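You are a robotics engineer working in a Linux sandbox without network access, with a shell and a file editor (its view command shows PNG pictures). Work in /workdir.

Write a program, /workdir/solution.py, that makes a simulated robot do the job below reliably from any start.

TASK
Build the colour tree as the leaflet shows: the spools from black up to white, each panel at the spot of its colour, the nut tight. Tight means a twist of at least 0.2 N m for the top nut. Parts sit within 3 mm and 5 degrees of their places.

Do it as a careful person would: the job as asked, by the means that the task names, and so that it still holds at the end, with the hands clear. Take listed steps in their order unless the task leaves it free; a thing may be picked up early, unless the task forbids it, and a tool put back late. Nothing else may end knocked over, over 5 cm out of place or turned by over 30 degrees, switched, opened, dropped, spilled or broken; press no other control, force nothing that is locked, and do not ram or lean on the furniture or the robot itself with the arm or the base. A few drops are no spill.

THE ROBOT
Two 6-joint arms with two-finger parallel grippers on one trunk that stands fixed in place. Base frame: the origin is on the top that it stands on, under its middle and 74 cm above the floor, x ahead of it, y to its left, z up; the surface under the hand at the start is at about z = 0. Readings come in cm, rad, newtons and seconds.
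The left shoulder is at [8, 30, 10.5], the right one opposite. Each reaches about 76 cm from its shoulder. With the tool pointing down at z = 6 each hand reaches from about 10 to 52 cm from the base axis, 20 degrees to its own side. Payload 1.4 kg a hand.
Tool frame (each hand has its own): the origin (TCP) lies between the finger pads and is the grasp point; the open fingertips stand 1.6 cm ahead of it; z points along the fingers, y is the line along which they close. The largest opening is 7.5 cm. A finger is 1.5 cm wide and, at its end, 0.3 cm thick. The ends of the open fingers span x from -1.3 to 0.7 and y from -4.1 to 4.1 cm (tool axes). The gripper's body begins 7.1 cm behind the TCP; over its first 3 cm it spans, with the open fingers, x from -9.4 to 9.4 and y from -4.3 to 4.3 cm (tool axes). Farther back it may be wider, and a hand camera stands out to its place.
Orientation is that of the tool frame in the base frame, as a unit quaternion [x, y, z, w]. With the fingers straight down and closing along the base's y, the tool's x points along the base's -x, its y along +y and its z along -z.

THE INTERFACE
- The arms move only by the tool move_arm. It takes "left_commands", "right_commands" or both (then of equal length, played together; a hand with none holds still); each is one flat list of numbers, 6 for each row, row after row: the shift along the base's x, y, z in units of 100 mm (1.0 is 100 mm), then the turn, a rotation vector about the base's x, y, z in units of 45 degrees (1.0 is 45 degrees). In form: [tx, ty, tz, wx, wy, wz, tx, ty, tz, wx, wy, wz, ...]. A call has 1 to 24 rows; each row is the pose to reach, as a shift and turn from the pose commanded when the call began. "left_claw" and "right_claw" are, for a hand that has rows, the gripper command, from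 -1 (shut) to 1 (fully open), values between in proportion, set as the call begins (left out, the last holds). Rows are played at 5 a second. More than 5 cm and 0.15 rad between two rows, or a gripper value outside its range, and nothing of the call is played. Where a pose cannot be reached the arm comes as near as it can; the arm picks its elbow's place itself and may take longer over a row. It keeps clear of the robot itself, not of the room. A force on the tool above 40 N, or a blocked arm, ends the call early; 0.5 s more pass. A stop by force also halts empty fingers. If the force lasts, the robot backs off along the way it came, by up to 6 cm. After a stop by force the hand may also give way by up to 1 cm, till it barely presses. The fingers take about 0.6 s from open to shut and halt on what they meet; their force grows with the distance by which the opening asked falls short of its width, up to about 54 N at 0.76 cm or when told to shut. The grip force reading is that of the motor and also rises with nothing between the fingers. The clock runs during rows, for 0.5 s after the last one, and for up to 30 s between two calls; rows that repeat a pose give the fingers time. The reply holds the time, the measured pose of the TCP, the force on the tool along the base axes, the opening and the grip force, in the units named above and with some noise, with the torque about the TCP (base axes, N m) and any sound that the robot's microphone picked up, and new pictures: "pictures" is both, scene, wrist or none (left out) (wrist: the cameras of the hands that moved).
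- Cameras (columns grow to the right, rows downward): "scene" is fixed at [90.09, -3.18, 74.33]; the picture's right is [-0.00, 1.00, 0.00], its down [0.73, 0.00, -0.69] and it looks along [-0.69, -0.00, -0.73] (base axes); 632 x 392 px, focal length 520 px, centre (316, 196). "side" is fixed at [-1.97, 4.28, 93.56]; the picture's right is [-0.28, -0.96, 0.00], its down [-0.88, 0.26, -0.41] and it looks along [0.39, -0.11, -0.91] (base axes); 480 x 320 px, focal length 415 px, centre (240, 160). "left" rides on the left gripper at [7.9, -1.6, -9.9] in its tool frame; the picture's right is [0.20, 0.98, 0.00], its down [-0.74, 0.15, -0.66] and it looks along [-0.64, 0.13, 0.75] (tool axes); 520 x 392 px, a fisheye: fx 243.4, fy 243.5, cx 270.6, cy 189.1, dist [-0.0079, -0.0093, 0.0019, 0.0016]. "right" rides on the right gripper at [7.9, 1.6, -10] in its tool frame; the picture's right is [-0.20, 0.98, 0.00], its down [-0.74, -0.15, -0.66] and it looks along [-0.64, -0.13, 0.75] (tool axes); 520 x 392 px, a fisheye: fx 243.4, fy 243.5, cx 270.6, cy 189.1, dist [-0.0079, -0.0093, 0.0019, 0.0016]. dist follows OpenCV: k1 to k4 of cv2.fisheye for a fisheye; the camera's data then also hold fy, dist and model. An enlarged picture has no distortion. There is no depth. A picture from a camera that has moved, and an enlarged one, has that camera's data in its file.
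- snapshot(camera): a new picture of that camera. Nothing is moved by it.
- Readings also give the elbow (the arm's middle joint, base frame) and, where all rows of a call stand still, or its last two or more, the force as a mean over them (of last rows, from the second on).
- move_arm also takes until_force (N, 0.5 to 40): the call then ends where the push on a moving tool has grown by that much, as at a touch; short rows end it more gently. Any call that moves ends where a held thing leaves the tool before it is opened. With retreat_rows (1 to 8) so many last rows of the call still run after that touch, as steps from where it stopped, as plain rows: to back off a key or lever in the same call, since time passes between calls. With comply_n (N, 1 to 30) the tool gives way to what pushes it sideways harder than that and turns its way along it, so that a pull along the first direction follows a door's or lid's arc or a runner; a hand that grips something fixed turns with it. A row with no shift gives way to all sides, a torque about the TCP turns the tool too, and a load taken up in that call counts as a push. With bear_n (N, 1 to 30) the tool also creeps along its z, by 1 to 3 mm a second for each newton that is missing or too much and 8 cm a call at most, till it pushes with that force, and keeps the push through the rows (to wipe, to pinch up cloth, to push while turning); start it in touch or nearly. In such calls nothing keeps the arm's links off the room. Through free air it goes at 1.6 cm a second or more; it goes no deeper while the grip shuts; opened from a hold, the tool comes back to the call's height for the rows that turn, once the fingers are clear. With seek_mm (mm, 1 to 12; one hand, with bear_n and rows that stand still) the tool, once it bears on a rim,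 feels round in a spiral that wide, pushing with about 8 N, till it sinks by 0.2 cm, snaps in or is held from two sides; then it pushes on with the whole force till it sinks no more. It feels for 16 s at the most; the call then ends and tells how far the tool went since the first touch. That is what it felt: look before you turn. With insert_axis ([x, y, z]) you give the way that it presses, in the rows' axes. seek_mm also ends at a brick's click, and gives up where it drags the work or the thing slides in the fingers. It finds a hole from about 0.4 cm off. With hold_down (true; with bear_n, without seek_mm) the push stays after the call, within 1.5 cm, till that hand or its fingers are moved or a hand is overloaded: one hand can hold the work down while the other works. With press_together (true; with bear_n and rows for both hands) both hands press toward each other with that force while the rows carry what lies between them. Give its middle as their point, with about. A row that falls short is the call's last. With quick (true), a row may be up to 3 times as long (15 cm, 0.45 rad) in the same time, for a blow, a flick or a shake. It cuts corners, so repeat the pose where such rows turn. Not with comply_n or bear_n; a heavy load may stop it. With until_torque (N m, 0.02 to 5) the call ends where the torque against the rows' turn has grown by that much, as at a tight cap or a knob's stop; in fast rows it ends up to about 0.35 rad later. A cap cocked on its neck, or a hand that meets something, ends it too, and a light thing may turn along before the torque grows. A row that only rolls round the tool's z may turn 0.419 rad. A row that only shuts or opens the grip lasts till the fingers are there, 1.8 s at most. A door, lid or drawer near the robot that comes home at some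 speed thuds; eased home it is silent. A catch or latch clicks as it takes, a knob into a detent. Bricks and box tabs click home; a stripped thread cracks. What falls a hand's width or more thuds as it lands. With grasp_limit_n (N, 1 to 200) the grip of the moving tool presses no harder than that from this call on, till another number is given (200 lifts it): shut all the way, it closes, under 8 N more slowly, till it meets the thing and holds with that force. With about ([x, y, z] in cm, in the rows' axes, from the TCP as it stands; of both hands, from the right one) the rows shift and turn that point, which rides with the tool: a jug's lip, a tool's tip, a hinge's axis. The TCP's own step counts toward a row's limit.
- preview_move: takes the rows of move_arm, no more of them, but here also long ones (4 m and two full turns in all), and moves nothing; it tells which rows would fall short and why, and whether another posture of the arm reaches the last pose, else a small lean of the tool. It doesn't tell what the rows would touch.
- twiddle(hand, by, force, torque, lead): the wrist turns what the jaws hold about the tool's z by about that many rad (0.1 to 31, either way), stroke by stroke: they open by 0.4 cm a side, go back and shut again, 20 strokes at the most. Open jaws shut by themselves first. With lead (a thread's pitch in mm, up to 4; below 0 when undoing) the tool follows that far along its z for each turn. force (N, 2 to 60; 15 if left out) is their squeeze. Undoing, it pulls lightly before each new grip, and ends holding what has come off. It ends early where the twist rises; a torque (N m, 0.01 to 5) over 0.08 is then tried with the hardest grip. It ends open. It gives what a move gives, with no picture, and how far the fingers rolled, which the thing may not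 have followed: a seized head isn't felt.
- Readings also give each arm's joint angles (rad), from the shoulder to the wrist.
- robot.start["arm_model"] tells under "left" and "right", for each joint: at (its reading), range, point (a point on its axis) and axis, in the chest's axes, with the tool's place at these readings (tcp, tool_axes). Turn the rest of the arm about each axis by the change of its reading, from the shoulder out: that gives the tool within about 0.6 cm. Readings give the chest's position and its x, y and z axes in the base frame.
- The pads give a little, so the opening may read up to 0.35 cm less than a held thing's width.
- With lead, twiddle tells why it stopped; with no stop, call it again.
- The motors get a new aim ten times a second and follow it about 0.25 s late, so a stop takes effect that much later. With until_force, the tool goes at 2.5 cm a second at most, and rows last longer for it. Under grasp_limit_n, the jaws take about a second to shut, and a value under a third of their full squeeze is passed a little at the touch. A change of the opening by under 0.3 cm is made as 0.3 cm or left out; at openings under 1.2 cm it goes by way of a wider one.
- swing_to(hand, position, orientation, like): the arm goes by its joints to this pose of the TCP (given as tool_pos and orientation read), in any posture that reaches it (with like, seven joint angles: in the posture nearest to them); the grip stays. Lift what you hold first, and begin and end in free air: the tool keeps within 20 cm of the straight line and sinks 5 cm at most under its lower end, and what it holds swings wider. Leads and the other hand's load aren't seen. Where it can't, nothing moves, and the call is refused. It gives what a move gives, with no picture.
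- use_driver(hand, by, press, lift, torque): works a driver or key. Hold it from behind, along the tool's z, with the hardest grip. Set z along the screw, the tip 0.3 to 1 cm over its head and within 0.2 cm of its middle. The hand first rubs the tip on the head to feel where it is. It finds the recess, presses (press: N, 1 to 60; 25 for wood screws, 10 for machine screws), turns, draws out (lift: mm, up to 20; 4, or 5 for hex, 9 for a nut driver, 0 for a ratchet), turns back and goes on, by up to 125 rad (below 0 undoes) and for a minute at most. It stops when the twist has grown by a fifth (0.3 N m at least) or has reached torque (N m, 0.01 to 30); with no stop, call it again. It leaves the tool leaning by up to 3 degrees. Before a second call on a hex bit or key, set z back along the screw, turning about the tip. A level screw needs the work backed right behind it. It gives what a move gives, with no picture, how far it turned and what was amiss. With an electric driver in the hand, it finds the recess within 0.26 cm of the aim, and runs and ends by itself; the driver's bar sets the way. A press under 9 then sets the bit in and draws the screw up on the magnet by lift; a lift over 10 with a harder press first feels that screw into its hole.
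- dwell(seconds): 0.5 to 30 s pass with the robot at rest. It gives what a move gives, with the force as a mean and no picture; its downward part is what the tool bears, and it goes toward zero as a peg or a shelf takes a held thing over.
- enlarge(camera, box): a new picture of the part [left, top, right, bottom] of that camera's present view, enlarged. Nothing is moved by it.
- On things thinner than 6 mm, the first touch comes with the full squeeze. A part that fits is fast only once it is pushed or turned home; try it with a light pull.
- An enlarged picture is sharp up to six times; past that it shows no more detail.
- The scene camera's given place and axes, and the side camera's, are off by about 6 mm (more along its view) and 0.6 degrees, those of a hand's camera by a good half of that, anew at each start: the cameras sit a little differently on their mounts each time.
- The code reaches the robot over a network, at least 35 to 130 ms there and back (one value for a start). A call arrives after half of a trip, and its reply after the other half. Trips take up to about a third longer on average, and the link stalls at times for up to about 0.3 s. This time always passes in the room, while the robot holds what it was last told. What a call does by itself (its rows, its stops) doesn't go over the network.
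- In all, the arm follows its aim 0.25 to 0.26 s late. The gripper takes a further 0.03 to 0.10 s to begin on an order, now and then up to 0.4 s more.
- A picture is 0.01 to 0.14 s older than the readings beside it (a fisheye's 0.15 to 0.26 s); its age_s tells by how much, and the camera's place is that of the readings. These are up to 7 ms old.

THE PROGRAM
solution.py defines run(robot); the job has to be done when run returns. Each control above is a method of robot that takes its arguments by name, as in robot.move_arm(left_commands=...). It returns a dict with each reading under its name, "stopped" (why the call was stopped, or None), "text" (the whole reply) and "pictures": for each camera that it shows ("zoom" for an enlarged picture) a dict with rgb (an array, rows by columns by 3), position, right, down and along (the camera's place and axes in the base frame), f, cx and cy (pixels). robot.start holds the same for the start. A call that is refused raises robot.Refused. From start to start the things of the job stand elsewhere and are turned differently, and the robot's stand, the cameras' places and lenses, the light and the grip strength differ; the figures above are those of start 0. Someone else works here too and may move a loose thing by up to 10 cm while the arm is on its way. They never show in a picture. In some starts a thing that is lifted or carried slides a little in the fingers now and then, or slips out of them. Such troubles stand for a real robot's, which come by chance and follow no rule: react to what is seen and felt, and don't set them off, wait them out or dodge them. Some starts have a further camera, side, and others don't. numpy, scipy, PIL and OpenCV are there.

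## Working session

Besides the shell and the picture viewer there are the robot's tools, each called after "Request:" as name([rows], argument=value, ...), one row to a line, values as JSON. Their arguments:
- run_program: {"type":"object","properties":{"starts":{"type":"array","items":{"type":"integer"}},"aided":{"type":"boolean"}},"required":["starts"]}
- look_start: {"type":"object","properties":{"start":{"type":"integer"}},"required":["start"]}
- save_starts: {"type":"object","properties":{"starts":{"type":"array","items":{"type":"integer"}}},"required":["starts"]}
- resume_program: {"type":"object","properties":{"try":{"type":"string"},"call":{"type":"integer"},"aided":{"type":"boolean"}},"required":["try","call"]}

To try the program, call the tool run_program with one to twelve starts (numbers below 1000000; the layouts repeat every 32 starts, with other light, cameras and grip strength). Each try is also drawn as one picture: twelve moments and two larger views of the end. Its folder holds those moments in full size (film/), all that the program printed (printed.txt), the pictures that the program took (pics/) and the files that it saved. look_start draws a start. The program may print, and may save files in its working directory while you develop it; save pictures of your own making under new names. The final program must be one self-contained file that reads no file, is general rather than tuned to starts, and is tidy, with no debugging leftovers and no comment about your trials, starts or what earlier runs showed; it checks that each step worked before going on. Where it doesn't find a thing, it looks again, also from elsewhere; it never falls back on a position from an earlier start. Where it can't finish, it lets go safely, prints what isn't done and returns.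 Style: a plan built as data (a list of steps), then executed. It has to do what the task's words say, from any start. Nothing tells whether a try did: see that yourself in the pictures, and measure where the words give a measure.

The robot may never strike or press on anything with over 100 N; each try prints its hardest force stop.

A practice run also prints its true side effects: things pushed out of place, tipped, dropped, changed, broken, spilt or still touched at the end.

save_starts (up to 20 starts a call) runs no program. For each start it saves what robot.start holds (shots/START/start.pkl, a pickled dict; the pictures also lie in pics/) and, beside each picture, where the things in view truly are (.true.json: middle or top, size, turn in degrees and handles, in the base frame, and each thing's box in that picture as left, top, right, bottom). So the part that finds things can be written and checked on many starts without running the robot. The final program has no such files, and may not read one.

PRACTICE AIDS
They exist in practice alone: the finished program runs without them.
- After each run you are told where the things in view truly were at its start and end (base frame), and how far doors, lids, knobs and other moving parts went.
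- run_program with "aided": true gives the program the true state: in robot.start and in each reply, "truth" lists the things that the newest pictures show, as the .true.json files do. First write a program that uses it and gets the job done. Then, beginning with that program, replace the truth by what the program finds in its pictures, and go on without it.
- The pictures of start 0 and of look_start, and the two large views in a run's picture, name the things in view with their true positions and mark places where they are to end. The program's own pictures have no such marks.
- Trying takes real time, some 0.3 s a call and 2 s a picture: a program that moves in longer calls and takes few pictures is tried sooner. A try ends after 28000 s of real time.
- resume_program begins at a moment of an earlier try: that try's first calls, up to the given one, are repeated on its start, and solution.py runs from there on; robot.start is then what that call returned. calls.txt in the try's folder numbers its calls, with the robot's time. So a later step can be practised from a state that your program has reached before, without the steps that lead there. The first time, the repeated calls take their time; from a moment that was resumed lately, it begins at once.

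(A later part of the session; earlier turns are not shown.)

```bash
cd /workdir && cat src/h_skills.py
```

```text
# ---------------------------------------------------------------- looking at a thing

def grip_doubt(arm):
    """A held part lies flat between the pads, but it may have slid or turned along them."""
    tool = arm.tool()
    return doubt(arm.held(), [0.4, 0.15, 0.4], np.radians([1, 4, 1]), tool[:3, 3], tool[:3, :3])


def look(cameras, name, T, own):
    """The fit of a part that is believed to be at T, give or take `own`, by the cameras that have it in sight."""
    points = corners(name, T)
    sightings = [(camera.pictures(points), camera.doubt(T)) for camera in cameras if camera.sight(points, name) > 0.4]
    return agree(sightings, model_of(name), T, own, cameras[0].scene.blockers(name))


def locate(arm, name, T, own):
    """The pose of a part as a hand near it has it. The hand sees a panel edge-on, so other cameras help."""
    if name in COLOURS:
        helped = look(arm.scene.fixed, name, T, own)
        T, own = helped.T, helped.cov
    found = fit(arm.pictures(corners(name, T)), model_of(name), T, arm.doubt(T) + own, arm.scene.blockers(name))
    if not found.good:
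        raise Trouble('it is not where it was')
    return found.T


def gripping(arm):
    return abs(arm.width() - arm.span) < 0.25


def check_width(arm):
    if not gripping(arm):
        raise Trouble('it is not between the fingers')


def check_grip(arm):
    """Makes sure that the part is still in the hand, and measures how it lies there."""
    check_width(arm)
    with contextlib.suppress(Trouble):
        arm.grip = inv(arm.tool()) @ locate(arm, arm.load, arm.held(), grip_doubt(arm))
    return arm.held()


def post_observer(arm, name, T, points, novelty=0.0):
    """Brings a hand's camera to where it sees these points of a part at T, and a panel from the side."""
    q, eyes = arm.vantages(points.mean(0), 20, 55, 0.35)
    solids = arm.scene.things(name) + arm.scene.other(arm).solids(name)
    way = at(inv(T), eyes)
    worth = np.abs(unit(way)[:, 1]).clip(0, 0.6) - 0.01 * norm(way, axis=1)
    worth += novelty * norm(eyes - arm.aimed().eye, axis=1).clip(0, 20)
    seen = np.array([1 - hidden(points, eye, solids).mean() for eye in eyes])
    if seen.any():
        arm.travel(q[np.argmax(seen + worth)], margin=3.5)


def review_grip(arm):
    """Measures with the other hand's help how a part lies in the hand, where it may have slid far."""
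    other, name, T = arm.scene.other(arm), arm.load, arm.held()
    post_observer(other, name, T, corners(name, T))
    found = look([other, *arm.scene.fixed], name, T, 10 * grip_doubt(arm) + arm.doubt(T))
    other.park()
    arm.grip = inv(arm.tool()) @ locate(arm, name, found.T, found.cov)


def measure(name, T, cov, focus, cameras):
    """Where a part near T is against the foot, by each of the cameras that sees the focus points."""
    scene, sightings = cameras[0].scene, []
    foot = scene.lying['foot']
    for camera in cameras:
        if camera is scene.holder(name) or camera.sight(focus, name) > 0.3:
            regions = [np.r_[corners(name, T), corners('foot', foot)], corners(name, T)]
            views = camera.pictures(*regions, *[focus] * (not np.array_equal(focus, regions[1])))
            anchor = views and camera.register(views)
            if anchor:
                depth = np.r_[0, 0, 0, 0.004 * (T[:3, 3] - views[0].eye)]
                sightings.append((views, carried(anchor.cov, foot, T) + doubt(T, 0.02, 0.1 * DEG) + np.outer(depth, depth)))
    found = agree(sightings, model_of(name), T, cov, scene.blockers(name))
    if not found.good:
        raise Trouble('the cameras do not see it where it should be')
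    return found.T


def watch(arm, focus, helpers):
    """Measures where the held part is."""
    check_width(arm)
    T = measure(arm.load, arm.held(), grip_doubt(arm) + arm.doubt(arm.held()), focus, [arm, *helpers])
    arm.grip = inv(arm.tool()) @ T
    return T


# ---------------------------------------------------------------- taking a part

def squeeze(arm, name, hold, force):
    arm.span = thickness(name, hold) - 0.1
    if abs(arm.jaws(0, grasp_limit_n=force) - arm.span) > 0.3:
        raise Trouble('the fingers did not get hold of it')


def close_on(arm, name, T, hold):
    arm.settle(approach(name, T, hold) @ pose(Z) if name in COLOURS else backed(T @ hold, 3), 0.3)
    arm.settle(T @ hold, 0.2, 1.3 * DEG)
    squeeze(arm, name, hold, 200 if name in COLOURS else 35)
    arm.load, arm.grip = name, inv(arm.tool()) @ T


def straightened(T):
    """A standing part's pose once the fingers have set it upright."""
    return pose(at(T, 0.8 * Z) - 0.8 * Z, rz(heading(T[:3, 0]))) if standing(T) else T


def slot_is_empty(arm, T):
    """Whether the slot of a stand lies open at T, as far as any camera can tell."""
    scene, model, told = arm.scene, model_of('empty slot'), []
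    for camera in (arm, *scene.fixed):
        if len(Samples(camera.aimed(), model, T, scene.blockers()).uv) > 10:
            views = camera.pictures(at(T, 1.6 * Z + 2.5 * BEVELS))
            own = doubt(T, [0.3, 0.3, 0.05], np.radians([0.1, 0.1, 2]))
            told.append(fit(views, model, T, camera.doubt(T) + own, scene.blockers()).support > 0.5)
            if told[-1]:
                break
    return any(told) or not told


def draw_out(arm, T):
    """Pulls a panel out of its stand, which is light and comes along if the tab is canted."""
    for cant in (0, 2, -2):
        tool = T @ pose(R=rx(cant * DEG)) @ inv(arm.grip)
        if cant:
            arm.settle(tool, 0.3)
        arm.glide(shifted(tool, 3.5 * Z), 0.4)
        if slot_is_empty(arm, T):
            return
        arm.glide(shifted(tool, 0.6 * Z), 0.4)
        if arm.strained():
            return arm.glide(shifted(tool, 3.5 * Z))
        arm.glide(tool)
    let_go(arm, T)
    raise Trouble('it sticks in its stand')


def grasp(arm, name, hold):
    scene, T = arm.scene, arm.scene.lying[name]
    own = resting_doubt(name, T, 0.6)
    arm.jaws(opening_for(name, hold))
    if name in COLOURS:
        post_observer(arm, name, T, corners(name, T))
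        found = look([arm], name, T, resting_doubt(name, T, 1.2))
        if found.count > 80 and (not found.good or norm(gap(found.T, T)[3:]) > 2):
            raise Trouble('it is not where it was')
        T, own = found.T, found.cov + doubt(T, 0.2, 0.3 * DEG)
    arm.go(approach(name, straightened(T), hold))
    scene.lying[name] = locate(arm, name, T, own)
    close_on(arm, name, straightened(scene.lying[name]), hold)
    scene.tried[name].clear()


def take(arm, name, hold):
    grasp(arm, name, hold)
    T = straightened(arm.scene.lying.pop(name))
    if name in COLOURS and standing(T):
        draw_out(arm, T)
    else:
        arm.glide(shifted(arm.tool(), 3.5 * Z), 0.6)
    check_grip(arm)


def hand_over(giver):
    name, taker = giver.load, giver.scene.other(giver)
    for _ in range(3):
        hold, place = choose_meeting(giver, taker)
        giver.go(place @ inv(giver.grip))
        if norm(gap(check_grip(giver), place)[3:]) < 1:
            break
    taker.jaws(PANEL_OPENING)
    taker.go(approach(name, giver.held(), hold))
    T = locate(taker, name, giver.held(), giver.doubt(giver.held()) + grip_doubt(giver))
    close_on(taker, name, T, hold)
    giver.load = None
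    giver.jaws(opening_for(name, inv(giver.grip)))
    giver.glide(approach(name, giver.held(), inv(giver.grip)))
    giver.park()
    return taker


# ---------------------------------------------------------------- putting a part in its place

STROKE, HOVER = 1.3, 0.35
# Where a part is tried, one place after another, from where the cameras see its mouth.
TAPS = 0.12 * np.array([(0, 0), (0, 1), (0, -1), (0, 2), (0, -2), (1.2, 0.5), (-1.2, -0.5), (1.2, -1.5), (-1.2, 1.5),
                        (0, 3), (0, -3)])


def stroke(arm, aim):
    """Lifts the hand and lowers it to an aim, always alike, so that the joints' friction and play act alike."""
    arm.slide(aim, STROKE * np.array([0.6, 0.9, 0.9, 0.7, 0.5, 0.3, 0.15, 0.05, 0, 0]))


def steer(arm, T):
    """Mends the aim, stroke by stroke, until the readings have the held part at T."""
    for count in range(4):
        miss = gap(T, arm.held())
        askew = norm(miss[:3]) > 1.3 * DEG
        if norm(miss[3:5]) < 0.04 + 0.015 * count and abs(miss[5]) < 0.12 and not askew:
            return
        aim = swung(arm.aim, miss[:3] * askew, (arm.aim @ arm.grip)[:3, 3])
        stroke(arm, shifted(aim, miss[3:] * (0.7 if count else 0.9)))


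def taps(arm, T, push, *sights):
    """Sets the held part over the mouth T of its place and pushes it down, again and again at nearby spots.
    After each push it tells by how much the hand was held back."""
    arm.glide(shifted(T, STROKE * Z) @ inv(arm.grip), keep=0)
    aim = shifted(arm.aim, -0.75 * STROKE * Z)
    for offset in TAPS:
        hover = T @ pose((*offset, HOVER))
        stroke(arm, aim)
        steer(arm, hover)
        for _ in range(3):
            believed = arm.held()
            surprise = norm(gap(watch(arm, *sights), believed)[3:])
            steer(arm, hover)
            if surprise < 0.15:
                break
        aim, before = arm.aim, arm.held()[2, 3]
        arm.slide(aim, np.linspace(0, -HOVER - push, 7)[1:])
        yield HOVER + push - (before - arm.held()[2, 3])
        arm.slide(arm.aim, [0.5, 1.0, 1.5])
    raise Trouble('it does not go in')


def enter(arm, T, *sights):
    """Taps the held part on the mouth T of its place until it sinks in freely."""
    next(lag for lag in taps(arm, T, 0.65, *sights) if lag < 0.26)
    arm.grip = inv(arm.tool()) @ shifted(T, (arm.held()[2, 3] - T[2, 3]) * Z)


def let_go(arm, T, opening=None):
    arm.jaws(opening or opening_for(arm.load, inv(arm.grip)))
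    arm.scene.lying[arm.load], arm.load = T, None
    arm.withdraw()


def inspect(scene, name, T, play):
    """Measures a part that has been let go on the tree, with a hand's camera brought near if need be."""
    points, side = corners(name, T), int(T[1, 3] < scene.lying['foot'][1, 3] + 0.01)
    scene.built.discard(name)
    for observer in (None, scene.arms[side], scene.arms[1 - side]):
        if observer:
            scene.other(observer).park()
            post_observer(observer, name, T, points, novelty=0.02)
        with contextlib.suppress(Trouble):
            if observer or max(arm.sight(points, name) for arm in scene.arms) > 0.5:
                scene.lying[name] = measure(name, T, play, points, scene.arms + scene.fixed)
                return scene.lying[name]
    raise Trouble('it is not to be seen in its place')


def sits_well(scene, name):
    place = scene.place_of(name)
    play = doubt(place, [0.05, 0.05, 0.3], np.radians([2, 1, 0.6] if name in COLOURS else 0.3), axes=place[:3, :3])
    T = inspect(scene, name, place, play)
    well = norm((corners(name, T) - corners(name, place)).mean(0)) < 0.2 and norm(gap(T, place)[:3]) < 3 * DEG
    if well:
        scene.built.add(name)
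    return well


def rod_axis(arm, name, hold):
    """The foot's frame, turned about the rod so that the hold suits the arm best."""
    return arm.scene.lying['foot'] @ YAWS[rod_merit(arm, name, hold).argmax()]


def bring_over_tip(arm, tip):
    """Brings the held part over the rod's tip, and tells what to watch there and with which cameras."""
    sights = at(tip, 0.5 * Z + 1.2 * BEVELS), arm.scene.fixed
    arm.go(shifted(tip, 1.8 * Z) @ inv(arm.grip))
    watch(arm, *sights)
    return sights


def put_on_rod(arm):
    scene, name = arm.scene, arm.load
    axis = rod_axis(arm, name, inv(arm.grip))
    tip = shifted(axis, ROD_TOP * Z)
    enter(arm, tip, *bring_over_tip(arm, tip))
    heights = np.arange(ROD_TOP - 0.8, SEAT[name] + 0.15, -0.2)
    tools = np.array([shifted(axis, z * Z) @ inv(arm.grip) for z in heights])
    q = posture(arm.base(), tools)
    good = (arm.room(q) > 0) & (arm.clearance(q, scene.things() + [TABLE], opening_for(name)) > 0.3)
    last = np.argmin(np.r_[good, False]) - 1
    for k in range(last % 10, last + 1, 10):
        arm.glide(tools[k])
    let_go(arm, scene.place_of(name))


def press_home(arm):
    """Pushes the held panel to its slot's floor. As it is let go, the fingers once more come near, to right it."""
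    slot = arm.scene.place_of(arm.load)
    arm.slide(arm.aim, np.linspace(0, slot[2, 3] - arm.held()[2, 3] - 0.15, 6)[1:])
    arm.jaws(PANEL_RELEASE)
    arm.jaws(THICK + 0.5)
    let_go(arm, slot, PANEL_RELEASE)


def put_in_slot(arm):
    scene, name = arm.scene, arm.load
    slot = scene.place_of(name)
    mouth = shifted(slot, (FOOT_H - SLOT_FLOOR) * Z)
    focus = at(mouth, list(itertools.product((-1.9, 0, 1.9), (-0.4, 0.4), (0.1, 1.5))))
    arm.go(slot_entry(slot) @ inv(arm.grip))
    post_observer(scene.other(arm), name, slot, focus)
    sights = focus, [scene.other(arm)] + scene.fixed
    watch(arm, *sights)
    enter(arm, mouth, *sights)
    press_home(arm)


def true_up(scene, colour):
    """Takes hold of a panel again while it leans in its slot or stands too high."""
    slot, (holds, worth) = scene.place_of(colour), panel_holds(colour)
    for _ in range(4):
        if sits_well(scene, colour):
            return
        merits = [pick_merit(arm, colour, slot, holds) + slot_merit(arm, colour, holds) + worth for arm in scene.arms]
        arm, hold = best_pick(scene, colour, slot, holds, merits)
        grasp(arm, colour, hold)
        press_home(arm)
    raise Trouble('it does not sit in its place')


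def free_places(scene, name):
    """Upright poses on the open table, where either hand has room to come by."""
    points = np.array(list(itertools.product(range(16, 46, 3), range(-44, 45, 4), [0])), float)
    room = clearance(points[:, None] + Z, RADIUS.get(name, 7), scene.things() + scene.fixtures, 6)
    return pose(points[room > min(4.5, room.max() - 1)])


def set_down(arm, places):
    """Lowers the held part to the table at the best of these resting poses, and lets it go."""
    name, hold = arm.load, inv(arm.grip)
    places = places.reshape(-1, 4, 4)
    merits = pick_merit(arm, name, places, hold)
    if not np.isfinite(merits).any():
        raise Trouble('there is no free place for it')
    T = places[merits.argmax()]
    arm.scene.other(arm).park()
    arm.go(shifted(T, 3 * Z) @ hold)
    arm.settle(shifted(T, 0.1 * Z) @ hold, 0.2)
    let_go(arm, T)


def stand_up(scene, name):
    """Turns a toppled part a quarter toward upright: takes it with the hand leaning one way,
    and sets it down with the hand leaning the other way."""
    T, hands = scene.lying[name], np.array([leaning(tilt, 1) for tilt in LEANS])

    def outcomes(holds):
        """The part's axes for each lean of the hand, the right angle to which it then tips, and what that is worth."""
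        axes = hands[:, :3, :3] @ holds[..., None, :3, :3].swapaxes(-1, -2)
        tilt = np.arccos((axes[..., 2, 2] if name == 'nut' else np.abs(axes[..., 2, 2])).clip(-1, 1)) / (90 * DEG)
        return axes, np.rint(tilt) * 90 * DEG, -2 * np.rint(tilt) - 5 * np.abs(tilt - np.rint(tilt))

    holds = toppled_holds(name, T)
    merits = [pick_merit(arm, name, T, holds) + outcomes(holds)[2].max(-1) for arm in scene.arms]
    arm, hold = best_pick(scene, name, T, holds, merits)
    take(arm, name, hold)
    axes, tilts, worth = outcomes(inv(arm.grip))
    places = (free_places(scene, name)[:, None] @ YAWS).reshape(-1, 4, 4)
    ease = np.minimum(*(pick_merit(arm, name, places, hands[k]) for k in (0, -1)))
    places = places[np.argsort(-ease)[:30]] @ np.array([grounded(name, R) for R in axes])[:, None]
    best = (worth + pick_merit(arm, name, places, inv(arm.grip)).max(1)).argmax()
    set_down(arm, places[best])
    T = scene.lying[name]
    rest = grounded(name, rz(heading(T[:3, 2])) @ ry(tilts[best]))
    scene.lying[name] = shifted(rest, at(T, middle_of(name)) * (1, 1, 0))


# ---------------------------------------------------------------- the nut

PITCH, NUT_GRIP, TWIST = 0.125, 35, 0.3


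def swing(arm, axis, z, hold, end, **options):
    """Takes the hand round the rod to one end of a stroke, in step with a nut at the height z."""
    now = heading((inv(axis) @ arm.tool() @ inv(hold))[:3, 0])
    angles = np.linspace(now, end, int(abs(end - now) / 0.11) + 2)[1:]
    arm.play(posture(arm.base(), np.array([axis @ pose(z * Z, rz(a)) @ hold for a in angles])), **options)


def start_on_thread(arm):
    """Sets the held nut on the rod's tip and gives it its first stroke."""
    axis = rod_axis(arm, 'nut', inv(arm.grip))
    tip = axis @ pose(ROD_TOP * Z, rz(SWING))
    sights = bring_over_tip(arm, tip)
    next(lag for lag in taps(arm, tip, 0.45, *sights) if watch(arm, *sights)[2, 3] < tip[2, 3] - 0.035)
    z = arm.held()[2, 3]
    arm.scene.lying['nut'], arm.load = shifted(axis, z * Z), None
    swing(arm, axis, z - 0.15, inv(arm.grip), -SWING)
    arm.jaws(opening_for('nut'))
    arm.withdraw()


def nut_height(arm, z):
    """The height of the nut on its thread, which is thought to be z."""
    scene = arm.scene
    T = shifted(scene.lying['foot'], z * Z)
    scene.built.discard('nut')
    scene.lying['nut'] = measure('nut', T, doubt(T, [0.03, 0.03, 0.3], 0.3 * DEG), corners('nut', T), [arm, *scene.fixed])
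    return scene.lying['nut'][2, 3] - scene.lying['foot'][2, 3]


def screw_down(arm, hold):
    """Turns the nut stroke by stroke, until it is down and the twist has stopped two strokes running."""
    axis, opening = rod_axis(arm, 'nut', hold), opening_for('nut')
    first = axis @ pose(R=rz(SWING)) @ hold
    arm.jaws(opening)
    arm.go(shifted(backed(first, 3), (ROD_TOP + 1) * Z))
    z, stops = nut_height(arm, np.clip(arm.scene.lying['nut'][2, 3], SEAT['nut'], ROD_TOP)), 0
    arm.settle(shifted(first, z * Z), 0.2)
    for count in range(45):
        squeeze(arm, 'nut', hold, NUT_GRIP)
        try:
            swing(arm, axis, z - 0.1, hold, -SWING, until_torque=TWIST)
            stops, z = 0, z - PITCH * SWING / np.pi
        except Stopped:
            stops += 1
        arm.jaws(opening)
        if stops or count % 4 == 3:
            z = nut_height(arm, z)
        if stops > 1:
            if z > SEAT['nut'] + 0.1:
                raise Trouble('it jams before it is down')
            arm.scene.built.add('nut')
            return arm.withdraw()
        swing(arm, axis, z, hold, SWING)
    raise Trouble('it does not get tight')
```

```bash
cd /workdir && sed -n 92,112p src/c_kin.py; cat dev/harn.py; cat dev/e16.py; cat dev/m43.py; cat dev/lib.py dev/dbg.py; cat dev/ed.py; cat dev/dry.py
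```

```text
LINK_BALLS = [(frame, beads(a, b, r)) for frame, a, b, r in RODS]
LINK_SOLIDS = [(frame, Solid([np.add(end, r * d) for end in (a, b) for d in BEVELS])) for frame, a, b, r in RODS]
TABLE = box((-60, -120, -10), (120, 120, 0))
# The space that the arms stay out of while they do not know what stands on the table: all but that at their feet.
UNKNOWN = [box((24, -90, 0), (70, 90, 16)), *(box((0, y, 0), (24, y1, 16)) for y, y1 in ((-90, -48), (-12, 12), (48, 90))),
           box((0, -90, 0), (24, 90, 5))]
# The mast and the arms' feet.
FIXTURES = [drum(4.8, 0, 7), drum(2.6, 7, 90), *(drum(5, 0, z + 3, x, y) for x, y, z in BASES.values())]
# About where the robot's controller, going by its readings, does not let an arm go.
KEEP_OUT = [drum(9, 0, 14, -3), *(drum(8.5, 0, 14, 3.6, y) for _, y, _ in BASES.values())]


def leaflet_zone(left, right):
    """The space beyond the work in which the leaflet leans back."""
    return Solid([(x, y, z) for x, z in ((50, 0), (57, 28), (90, 28), (90, 0)) for y in (left, right)])


def plan_path(start, goal, free, low, high, rounds=400):
    """Postures from start to goal whose straight links are all free, or None."""
    rng = np.random.default_rng(1)


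# ---- dev harness: truth-based survey, state saving, error notes
import os as _os
R=None
QUIET=[]
_print=print
def note(*a):
    with open('notes.txt','a') as f:_print(f"[{len(R.log)-1}]",*a,file=f)
def print(*a):note(*a);_print(f"[{len(R.log)-1}]",*a)
def terr(sc,name,T,ref=True):
    t=R.truth.get(LONG[name])
    if not t:return ''
    c=at(T,(2,0,6.75) if name in COLOURS else (0,0,HEIGHT[name]/2))
    return f"err{c-np.array(t['centre'])} tilt {lean(T)/DEG:.1f}/{t['tilt']}"+(f" yaw {wrap(heading(T[:3,0])-t['yaw']*DEG)/DEG:.1f}" if name in COLOURS else '')
_fit=fit;FITS=[]
RECS=Stream('fits.pkl')
_model_of=model_of
def model_of(name,*a):
    m=_model_of(name,*a);m.name=name;return m
_tree=Scene.tree
def _tr(self):
    m=_tree(self);m.name='foot';m.parts={n:inv(self.lying['foot'])@self.lying[n] for n in self.built};return m
Scene.tree=_tr
_sits=sits_well
def sits_well(sc,name):
    FITS.clear();ok=None
    try:ok=_sits(sc,name);return ok
    finally:g=gap(inv(sc.place_of(name))@sc.lying[name],np.eye(4));note(' sits',name,ok,fits(),g[3:],(g[:3]/DEG).round(1))
_picture=Camera.picture
def _pic(self,frame=None):
    v=_picture(self,frame);v.tag=len(R.log)-1;return v
Camera.picture=_pic
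def fit(views,model,prior,cov,blockers=(),*a,**k):
    f=_fit(views,model,prior,cov,blockers,*a,**k);FITS.append(f"{f.support:.2f}/{f.count}")
    n=getattr(model,'name',None)
    RECS.append(dict(views=[(v.tag,v.T.copy()) for v in views],name=n,parts=getattr(model,'parts',None),prior=prior,cov=cov,blockers=[(np.float32(b.corners),np.float32(b.planes)) for b in blockers],T=f.T,support=f.support,truth=R.truth.get(LONG.get(n)),call=len(R.log)-1))
    return f
def fits():
    s=' '.join(FITS[-8:]);FITS.clear();return s
_locate=locate
def locate(cam,name,T,own):
    FITS.clear()
    try:N=_locate(cam,name,T,own)
    except Trouble:note('locate failed',name,fits());raise
    note(' loc',cam.name[0],fits(),gap(N,T)[3:].round(1),terr(cam.scene,name,N));return N
_empty=slot_is_empty
def slot_is_empty(arm,T):
    FITS.clear();a=_empty(arm,T);note(' empty',a,fits(),'cant',round(arm.held()[2,1]/DEG,1));return a
_watch=watch
_look=look
def look(cams,name,T,own):
    FITS.clear();f=_look(cams,name,T,own)
    if f.count:note(' look',''.join(c.name[0] for c in cams),fits(),gap(f.T,T)[3:].round(1),terr(cams[0].scene,name,f.T))
    return f
def watch(arm,focus,*a):
    FITS.clear();b=arm.held()
    try:N=_watch(arm,focus,*a)
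    except Trouble:note('watch failed',fits());raise
    foot=arm.scene.lying['foot'];ref=slot_pose(foot,arm.load) if arm.load in COLOURS else foot
    rel=inv(ref)@N
    ax=rotvec(rel[:3,:3])/DEG if arm.load in COLOURS else np.array([lean(rel)/DEG])
    note('  w',min(FITS),len(FITS)//2,rel[:3,3],ax.round(1),'Fz',round(arm.scene.readings[arm.name+'_contact_force'][2]));return N
def audit(sc):
    if LONG['foot'] not in R.truth:return note('found',sorted(set(LONG)-set(sc.lying)),'missing')
    F=true_pose(R.truth[LONG['foot']],'foot');g=gap(sc.lying['foot'],F);A=F@inv(sc.lying['foot']);o=[]
    for n in (*COLOURS,*RADIUS):
        if n in sc.built or sc.holder(n):continue
        if n not in sc.lying:o.append(n[:3]+' MISSING');continue
        if LONG[n] not in R.truth:o.append(n[:3]+' ?');continue
        t=R.truth[LONG[n]];T=A@sc.lying[n];d=norm(at(T,(2,0,6.75) if n in COLOURS else (0,0,HEIGHT[n]/2))-t['centre']);y=wrap(heading(T[:3,0])-t['yaw']*DEG)/DEG
        o.append(f"{n[:3]} {d:.1f}"+(f"/{y:.0f}" if n in COLOURS else ''))
    note('survey foot',g[3:5].round(1),round(g[2]/DEG,1),' '.join(o),'base',[a.errors[15:17].round(1).tolist() for a in sc.arms],'t',round(sc.readings['time']))
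_survey=survey
def survey(sc,*a):
    import fcntl
    FITS.clear();lock=open(f'/tmp/lock{_os.getpid()%4}','w');fcntl.flock(lock,fcntl.LOCK_EX)
    try:_survey(sc,*a);audit(sc)
    finally:blurred.cache_clear();_ct.CDLL('libc.so.6').malloc_trim(0);lock.close()
_register=Camera.register
def _reg(self,views):
    f=_register(self,views)
    if not self.scene.built and not any(a.load for a in self.scene.arms):REG.append(f"{self.name[:2]}{FITS[-1]}")
    return f
REG=[];Camera.register=_reg
PLAN=[s._replace(action=survey) if s.action is _survey else s for s in PLAN]
_carry=carry_out
def carry_out(sc,step):
    k=[s.title for s in PLAN].index(step.title);note('>',step.title)
    if k>1:dump(sc,k)
    return _carry(sc,step)
_regain=regain_footing
def regain_footing(sc,*a):
    note('regain');return _regain(sc,*a)
def resume(r,path,k):
    sc=restore(r,path)
    for i,step in enumerate(PLAN[k:],k):
        if not carry_out(sc,step):return give_up(sc,PLAN[i:])
_run=run
def main(r):_run(r)
import ctypes as _ct
def dump(sc,tag):
    st=dict(sc={k:v for k,v in sc.__dict__.items() if k not in('robot','arms','fixed','readings','fixtures')},cams={c.name:{k:v for k,v in c.__dict__.items() if k not in('scene',)} for c in sc.arms+sc.fixed})
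    for c in st['cams'].values():c['lens']=dict(c['lens'].__dict__,rgb=None)
    st['call']=len(R.log)-1;_pk.dump(st,open(f'state_{tag}.pkl','wb'))
def restore(r,path):
    st=_pk.load(open(path,'rb'));sc=Scene.__new__(Scene);sc.__dict__.update(st['sc']);sc.built=set(sc.built);sc.__dict__.setdefault('fallen',set());sc.tried=collections.defaultdict(list);sc.robot,sc.readings=r,r.start;sc.dice=np.random.default_rng(0);sc.fence();sc.arms,sc.fixed=[],[]
    for n,d in st['cams'].items():
        c=(Arm if n in BASES else Camera).__new__(Arm if n in BASES else Camera);c.__dict__.update(d);c.scene=sc
        c.lens=View.__new__(View);c.lens.__dict__.update(d['lens']);(sc.arms if n in BASES else sc.fixed).append(c)
    return sc
def run(robot):
    global R
    R=Spy(robot)
    try:main(R)
    except Exception:note(_tb.format_exc());_print(_tb.format_exc()[-300:])
    note('cpu',round(_time.process_time()))
def which(r):
    s=r.start;g=np.r_[s['pictures']['scene']['position'],s['pictures']['left']['f']]
    return next((k for k,v in _pk.load(open('/workdir/dev/sig.pkl','rb')).items() if norm(v-g)<.02),None)
_taps=taps
def taps(arm,T,push,*s):
    for lag in _taps(arm,T,push,*s):
        note('  tap lag',round(lag,2),'Fz',round(arm.scene.readings[arm.name+'_contact_force'][2]),(inv(T)@arm.held())[:3,3]);yield lag
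def drop(arm,goal,rng):
    route=arm.route(posture(arm.base(),goal));k=rng.integers(len(route))
    arm.play(route[:k+1],rest=0);note('DROP',arm.load,arm.held()[:3,3]);arm.jaws(min(7.5,arm.width()+2.5));arm.jaws(0)
    raise Stopped('dropped')
def truly(name):
    t=R.truth.get(LONG[name]);return t and (np.array(t['centre']),t['tilt'],t['yaw'])
def drop_test(sc,todo,seed):
    rng=np.random.default_rng(seed)
    for name,count,finish in todo:
        left=[count]
        def act(sc,name):
            if sc.placed(name):return finish(sc,name)
            if name in sc.lying:note(' at',at(sc.lying[name],middle_of(name)),round(lean(sc.lying[name])/DEG),'true',truly(name))
            arm=(fetch_panel if name in COLOURS else fetch_round)(sc,name);note('FETCHED',name)
            if left[0]:
                left[0]-=1;dump(sc,f'{name}{left[0]}')
                drop(arm,(slot_entry(sc.place_of(name)) if name in COLOURS else shifted(rod_axis(arm,name,inv(arm.grip)),18.1*Z))@inv(arm.grip),rng)
            if finish:return finish(sc,name)
            set_down(arm,free_places(sc,name)[:,None]@YAWS)
        globals()['ATTEMPTS']=count+3;note('>> drops',name)
        ok=_carry(sc,Step(name,act,name));note('RESULT',name,ok,'left',left[0],'true',truly(name))
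        if not ok:
            for a in sc.arms:
                with contextlib.suppress(Trouble):
                    if a.load:give_up(sc,[])
_enter=enter
def grid(arm,T,*sights):
    g=_taps(arm,T,0.65,*sights);lag=next(g);arm.slide(arm.aim,[.5,1,1.5]);aim=shifted(arm.aim,-.5*Z);note('grid first',round(lag,2))
    for offs in([(0,y) for y in np.arange(-.35,.36,.07)],[(x,None) for x in np.arange(-.36,.37,.12)]):
        o=[];ins=[]
        for x,y in offs:
            y=mid if y is None else y
            stroke(arm,aim);steer(arm,T@pose((x,y,HOVER)));aim=arm.aim;p=(inv(T)@arm.held())[:3,3]
            arm.slide(aim,np.linspace(0,-1,7)[1:]);lag=1-(p[2]-(inv(T)@arm.held())[2,3]);arm.slide(arm.aim,[.5,1,1.5])
            o.append(f"({p[0]:.2f},{p[1]:.2f}){lag:.2f}")
            if lag<.26:ins.append(y)
        mid=np.mean(ins) if ins else 0;note('grid',' '.join(o));stroke(arm,aim);watch(arm,*sights)
def enter(arm,T,*sights):
    if S==41 and arm.load in('black','yellow','blue'):grid(arm,T,*sights)
    _enter(arm,T,*sights)
def main(r):
    global S
    S=which(r);note('start',S)
    if S==41:return _run(r)
    sc=Scene(r);raise_hands(sc);survey(sc)
    if S==38:drop_test(sc,[('black',2,thread_on),('yellow',2,plug_in)],1)
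    elif S==66:drop_test(sc,[('nut',2,None),('orange',1,plug_in),('disc',1,None)],2)
    elif S==70:drop_test(sc,[('disc',0,None),('red',1,plug_in),('white',1,None)],3)
    else:
        steps=[s for s in PLAN[7:13]]
        while steps:
            st=next_step(sc,steps);steps.remove(st);globals()['ATTEMPTS']=3
            if not carry_out(sc,st):give_up(sc,[st])
exec(open('/workdir/dev/lib.py').read())
sc=state('036_start40',7,726);c='yellow';T=sc.lying[c];a=sc.arms[1]
H=edge_holds(c)[0];m=pick_merit(a,c,T,H);tools=T@H;W=np.stack([approach(c,T,H),tools,shifted(tools,3*Z)],1);q=posture(a.base(),W);room=a.room(q)
free=a.clearance(q,obstacles(a,c),7.5);v=np.minimum(room.min(1)/.12,free.min(1))
for k in np.argsort(-v)[:8]:
    print('  ',H[k][:3,3],'z',tools[k][:3,2],'x',tools[k][:3,0],'room',room[k],'free',free[k],nearest(a,q[k,free[k].argmin()],7.5)[:2],m[k])
print({c:(T[:3,3],round(heading(T[:3,0])/DEG)) for c,T in sc.stands.items()})
L=load('036_start70')
for i in (196,202,207):print(L[i][2].get('text','')[:330].replace('\n',' '))
import glob as _g
for _f in sorted(_g.glob('/workdir/src/*.py'))+['/workdir/dev/spy.py','/workdir/dev/dbg.py']:exec(compile(open(_f).read(),_f,'exec'))
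import pickle,json,glob,time,sys
def draw(view,model,T,blockers=(),scale=1,im=None,col=None):
    if im is None:im=cv2.resize(np.uint8(np.clip(255*(view.rgb/255)**.8,0,255)),None,fx=scale,fy=scale,interpolation=cv2.INTER_CUBIC)
    s=Samples(view,model,T,blockers)
    if len(s.uv):
        o,w=s.candidates(3);m=(w*np.exp(-.5*o**2)).max(1)
        for u,k in zip(s.uv,m):
            cv2.circle(im,tuple(np.int32(((u+.5)*scale-.5)*16)),16,col or ((0,255,0) if k>.5 else (255,255,0) if k>.2 else (255,0,255)),-1,cv2.LINE_AA,4)
    return im
def sheet(ims,path,cols=3):
    h=max(i.shape[0] for i in ims);w=max(i.shape[1] for i in ims);rows=(len(ims)+cols-1)//cols
    M=np.zeros((h*rows,w*cols,3),np.uint8)
    for k,i in enumerate(ims):M[k//cols*h:k//cols*h+i.shape[0],k%cols*w:k%cols*w+i.shape[1]]=i
    cv2.imwrite(path,M[...,::-1])
np.set_printoptions(precision=2,suppress=True,linewidth=170)

def load(run):
    return unstream(f'/workdir/runs/{run}/log.pkl')
def unstream(p):
    o=[]
    with open(p,'rb') as f:
        try:
            while 1:o.append(pickle.load(f))
        except (EOFError,pickle.UnpicklingError):pass
    return o[0] if isinstance(o[0],list) else o
def pic(p):
    return p if p['rgb'].ndim==3 else dict(p,rgb=cv2.imdecode(p['rgb'],cv2.IMREAD_COLOR))
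class Stub:
    def __init__(s,start):s.start=start
def truths(run):
    th={}
    for n,k,r in load(run):
        if isinstance(r,dict):
            for t in r.get('truth') or []:th.setdefault(t['name'],t)
    return {n:true_pose(th[l],n) for n,l in LONG.items() if l in th}
class Replay:
    class Refused(Exception):pass
    class Done(BaseException):pass
    def __init__(s,run,upto=None):
        s.log=[e for e in load(run) if e[0]!='mark'];s.start=s.log[0][2];s.i=0;s.upto=upto or len(s.log)-1
    def __getattr__(s,name):
        def g(**k):
            if s.i>=s.upto:raise s.Done('end')
            s.i+=1;n,kk,r=s.log[s.i]
            if n!=name or kk.get('camera')!=k.get('camera'):raise s.Done(f'diverged at {s.i}: {n} vs {name}')
            if isinstance(r,str):raise s.Refused(r)
            return dict(r,text=r.get('text',''),pictures={c:pic(p) for c,p in (r.get('pictures') or {}).items()})
        return g
class Recs:
    def __init__(s,d):
        d=d if d[0]=='/' else '/workdir/runs/'+d
        s.log=unstream(d+'/log.pkl');s.r=unstream(d+'/fits.pkl')
    def views(s,rec):
        out=[]
        for tag,T in rec['views']:
            v=View(pic(list(s.log[tag][2]['pictures'].values())[0]));v.T=T.copy();out.append(v)
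        return out
    def model(s,rec):return tree_model(rec.get('parts') or {}) if rec['name']=='foot' else model_of(rec['name'])
    def blockers(s,rec):return [Solid(np.float64(c),np.float64(p)) for c,p in rec['blockers']]
    def show(s,rec,k=-1,T=None,scale=1):
        return draw(s.views(rec)[k],s.model(rec),rec['T'] if T is None else T,s.blockers(rec),scale)
def state(run,tag,call=None):
    """scene as dumped, with the readings of the last move up to call"""
    g={};exec(open('/workdir/dev/harn.py').read().split('def restore')[1].split('def run(')[0].join(['def restore','']),globals())
    log=load(run);rd=[e[2] for e in log[:(call or len(log))+1] if isinstance(e[2],dict) and 'time' in e[2] and 'left_tool_pos' in e[2]][-1]
    return restore(Stub(rd),f'/workdir/runs/{run}/state_{tag}.pkl')
def nearest(arm,q,opening=None,cargo=None):
    sc=arm.scene
    named=[(n,moved(SHAPE[n],T)) for n,T in sc.lying.items()]+[('stand',[s for T in sc.stands.values() for s in moved(STAND,T)]),('fix',FIXTURES),('leaf',sc.fixtures[len(FIXTURES):]),('table',[TABLE]),('other',sc.other(arm).solids())]
    return sorted((round(float(arm.clearance(q[None],s,opening,cargo)[0]),2),n) for n,s in named)[:3]
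Stub.Refused=KeyError
Stub.preview_move=lambda s,**k:dict(text='')
def album(run,tag,a,b):
    """the surveys of calls a..b, with the cameras' errors as dumped in a state; and the truths seen in them"""
    sc=state(run,tag,a);log=load(run);sv=[];th={}
    for i in range(a,b+1):
        n,k,r=log[i]
        if not isinstance(r,dict):continue
        for t in r.get('truth') or []:th[t['name']]=t
        if n=='move_arm':sc.readings=r
        if n in('snapshot','enlarge'):
            cam=next(c for c in sc.arms+sc.fixed if c.name==k['camera'])
            if n=='enlarge' and cam in sc.arms and k['box']!=[140,0,400,200]:continue
            sv.append(record(cam,View(pic(list(r['pictures'].values())[0]),cam.place(cam.errors)@inv(cam.given()))))
    return sc,sv,th
def sub(p,a,b):
    p='/workdir/'+(p if '/' in p else 'src/'+p);s=open(p).read();assert s.count(a)==1,(p,a,s.count(a));open(p,'w').write(s.replace(a,b))
def app(p,b):
    open('/workdir/src/'+p,'a').write(b)
# kinematic dry run of the whole plan on saved layouts; vision is mocked by belief
_n=__name__;__name__='x'
exec(open('/workdir/dev/m14.py').read())
Arm.USUAL=np.zeros(24)
class Fake:
    class Refused(Exception):pass
    def __init__(s,start):s.start=start;s.r={k:v for k,v in start.items() if k!='pictures'};s.r['stopped']=None;s.r['text']='';s.calls=0;s.sc=None;s.nut=16.1;s.rows=0
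    def preview_move(s,**k):return dict(text='')
    def move_arm(s,**k):
        s.calls+=1;s.r=dict(s.r,stopped=None)
        for a in s.sc.arms:
            c=k.get(a.name+'_commands')
            if c is None:continue
            c=np.reshape(c,(-1,6));T0=a.reading();P=[T0]+[nudged(T0,np.r_[r[3:]*45*DEG,r[:3]*10]) for r in c];s.rows+=len(c)
            for A,B in zip(P,P[1:]):
                g=gap(B,A);assert norm(g[3:])<5 and norm(g[:3])<.15,g
            s.r[a.name+'_tool_pos']=P[-1][:3,3].tolist();s.r[a.name+'_orientation']=Rotation.from_matrix(P[-1][:3,:3]).as_quat().tolist()
            cl=k.get(a.name+'_claw')
            if cl is not None:
                w=(cl+1)/2*7.5
                if w<.1:
                    th={**s.sc.lying,**{b.load:b.held() for b in s.sc.arms if b.load}}
                    n=min((n for n in th if n!='foot'),key=lambda n:clearance(P[-1][None,:3,3],0,moved(SHAPE[n],th[n]),20)-(n=='nut')*.3);w=a.span
                s.r[a.name+'_gripper_width']=w
            if 'until_torque' in k:
                s.nut=max(SEAT['nut'],s.nut-.1)
                if s.nut==SEAT['nut']:s.r['stopped']='stopped by torque'
        return s.r
def locate(cam,name,T,own):return T
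def look(cams,name,T,own):return Fit(T,own,90,100)
def measure(name,T,cov,focus,cams,*a):
    if name=="nut" and not cams[0].scene.holder("nut"):return shifted(T,(cams[0].scene.robot.nut-T[2,3])*Z)
    return T
def slot_is_empty(*a):return True
def survey(sc,*a):
    for a in sc.arms:a.park()
def dry(s):
    sc=world(s);r=sc.robot=Fake(sc.robot.start);r.sc=sc;t=time.time()
    for a in sc.arms:a.errors=np.zeros(24)
    raise_hands(sc);survey(sc);o=[]
    steps=list(PLAN[2:])
    while steps:
        st=next_step(sc,steps);steps.remove(st)
        if st.part and st.part not in sc.lying and st.part not in COLOURS:o.append(st.part+'?');continue
        c=r.calls
        try:st.action(sc,*[st.part]*bool(st.part));o.append(f"{(st.part or st.title)[:3]} {r.calls-c}")
        except (Trouble,KeyError) as e:
            o.append(f"[{st.part} FAIL {e} {_tb.extract_tb(e.__traceback__)[2:4] and [f.name for f in _tb.extract_tb(e.__traceback__)[2:5]]}]");sc.lying.pop(st.part,None)
            for a in sc.arms:a.load=None;a.withdraw()
    print(s,' '.join(o),'rows',r.rows,'cpu',round(time.time()-t),flush=True)
if _n=='__main__':
    for s in sys.argv[1:]:dry(int(s))
```

```bash
cd /workdir; cat dev/m35.py; cat dev/spy.py; cat dev/mv.py
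```

```text
# dry runs with fallen parts: m35.py LAYOUT name count
__name__='x'
exec(open('/workdir/dev/dry.py').read().replace("_n=__name__","_n='y'"))
s,name=int(sys.argv[1]),sys.argv[2];rng=np.random.default_rng(s)
_take=take
def take(arm,name,hold):
    T=arm.scene.lying[name];t=T@hold;o.append(f"{arm.name[0]}[{lean(T)/DEG:.0f}:{np.degrees(np.arctan2(-t[2,0],-t[2,2])):.0f}{' z%.1f'%hold[2,3] if name in COLOURS else ''}]");_take(arm,name,hold)
_sd=set_down
def set_down(arm,p):
    n=arm.load;_sd(arm,p);o.append(f"down{lean(arm.scene.lying[n])/DEG:.0f}")
_ho=hand_over
def hand_over(g):
    a=_ho(g);o.append('>'+a.name[0]+desc(inv(a.grip)));return a
for k in range(int(sys.argv[3])):
    sc=world(s);r=sc.robot=Fake(sc.robot.start);r.sc=sc;t=time.time();o=[]
    for a in sc.arms:a.errors=np.zeros(24)
    raise_hands(sc);survey(sc);sc.lying.pop(name)
    while 1:
        R=rz(rng.uniform(0,7))@(rx(rng.choice([-1,1])*np.pi/2) if name in COLOURS else ry(rng.choice([90,180] if name=='nut' else [90])*DEG))
        T=shifted(grounded(name,R),(rng.uniform(15,48),rng.uniform(-40,40),0));b=load_balls(name)
        if clearance(at(T,b[:,:3]),b[:,3],sc.things()+FIXTURES)>0.5:break
    sc.lying[name]=T
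    try:(fetch_panel if name in COLOURS else fetch_round)(sc,name);o.append('OK')
    except Trouble as e:o.append(f'FAIL {e} {[f.name for f in _tb.extract_tb(e.__traceback__)[1:4]]}')
    print(s,name,at(T,middle_of(name))[:2].round(),round(heading(T[:3,2])/DEG),'gap %.1f'%clearance(at(T,b[:,:3]),b[:,3],sc.things(name),9) if name in sc.lying or 1 else '',' '.join(o),round(time.time()-t),flush=True)


# ---- dev only: logs every call for replay
import pickle as _pk, traceback as _tb, time as _time
class Stream:
    def __init__(s,p):s.p=p;s.f=None;s.n=0
    def append(s,e):
        s.f=s.f or open(s.p,'wb');_pk.dump(e,s.f);s.f.flush();s.n+=1
    def __len__(s):return s.n
class Spy:
    def __init__(s,robot):
        s._r=robot;s.start=robot.start;s.Refused=robot.Refused;s.log=Stream('log.pkl');s.log.append(('start',{},robot.start));s.truth={}
        s._see(robot.start)
    def _see(s,r):
        for t in r.get('truth',[]) or []:s.truth[t['name']]=t
    def __getattr__(s,name):
        f=getattr(s._r,name)
        def g(**k):
            try:r=f(**k)
            except s.Refused as e:
                s.log.append((name,k,'REFUSED '+str(e)));raise
            s._see(r)
            slim={a:b for a,b in r.items() if a!='text' or name!='move_arm' or r.get('stopped') or 'sound' in b or 'seek_mm' in k}
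            if r.get('pictures'):slim['pictures']={c:dict(p,rgb=cv2.imencode('.png',np.ascontiguousarray(p['rgb']),[cv2.IMWRITE_PNG_COMPRESSION,1])[1]) for c,p in r['pictures'].items()}
            s.log.append((name,dict(k),slim));return r
        return g
    def save(s):pass
LONG={'foot':'colour tree foot','disc':'top disc','nut':'top nut',**{c:c+' colour panel' for c in COLOURS},**{c:c+' spool' for c in SPOOLS}}
def true_pose(t,name):
    R=rz(t['yaw']*DEG);c=np.array(t['centre'],float)
    if name in COLOURS:return pose(c-R@[2,0,6.75],R)
    return pose([c[0],c[1],t['foot_top_z'][0]],R)
np.set_printoptions(precision=2,suppress=True,linewidth=170)
# true moves of things that no hand was near; true final errors
exec(open('/workdir/dev/lib.py').read())
def scan_run(run):
    last={};out=[];rd=None
    with open(f'/workdir/runs/{run}/log.pkl','rb') as f:
      i=-1
      while 1:
        try:n,k,r=pickle.load(f);i+=1
        except Exception:break
        if not isinstance(r,dict):continue
        if 'left_tool_pos' in r:rd=r
        if n=='move_arm' and 'sound' in r.get('text',''):out.append(f"  [{i}] "+[l for l in r['text'].split('\n') if 'sound' in l][0][:90])
        if r.get('stopped') and 'torque' not in r['stopped']:out.append(f"  [{i}] {r['stopped'][:90]}")
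        for t in r.get('truth') or []:
            nm=t['name'];c=np.array(t['centre'])
            if nm=='slotted stand':nm+=str(int(c[1]>last.get(LONG['foot'],[0,[0,0]])[1][1]))
            elif nm not in LONG.values():continue
            if nm in last:
                j,c0,t0=last[nm];d=min(norm(np.array(rd[s+'_tool_pos'])-c) for s in BASES);d0=t0['d']
                held=[s for s in BASES if norm(np.array(rd[s+'_tool_pos'])-c)<11 and rd[s+'_gripper_force']>5]
                if (norm(c-c0)>.6 or abs(t['tilt']-t0['tilt'])>8) and not held and not (t0['held'] and norm(c[:2]-c0[:2])<1 and abs(t['tilt']-t0['tilt'])<8):out.append(f"  [{j}-{i}] {nm} {c0}->{c} yaw {t0['yaw']}->{t['yaw']} tilt {t['tilt']} hand {d0:.0f}->{d:.0f}"+' was held'*bool(t0['held']))
            else:d=min(norm(np.array(rd[s+'_tool_pos'])-c) for s in BASES);held=[]
            last[nm]=i,c,dict(t,d=d,held=held)
    F=last[LONG['foot']][2];F=true_pose(F,'foot');o=[]
    for n in (*COLOURS,*RADIUS):
        if LONG[n] in last:
            _,c,t=last[LONG[n]];want=at(slot_pose(F,n),(2,0,6.75)) if n in COLOURS else at(F,(0,0,SEAT[n]+HEIGHT[n]/2))
            if norm(c-want)>.2 or t['tilt']>1:o.append(f"{n} {norm(c-want):.2f}/{t['tilt']}")
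    print(run,'off:',o if len(o)<4 else len(o));print('\n'.join(out[:14]))
for p in sys.argv[1:]:
    for d in sorted(glob.glob(f'/workdir/runs/{p}*')):scan_run(d.split('/')[-1])
```

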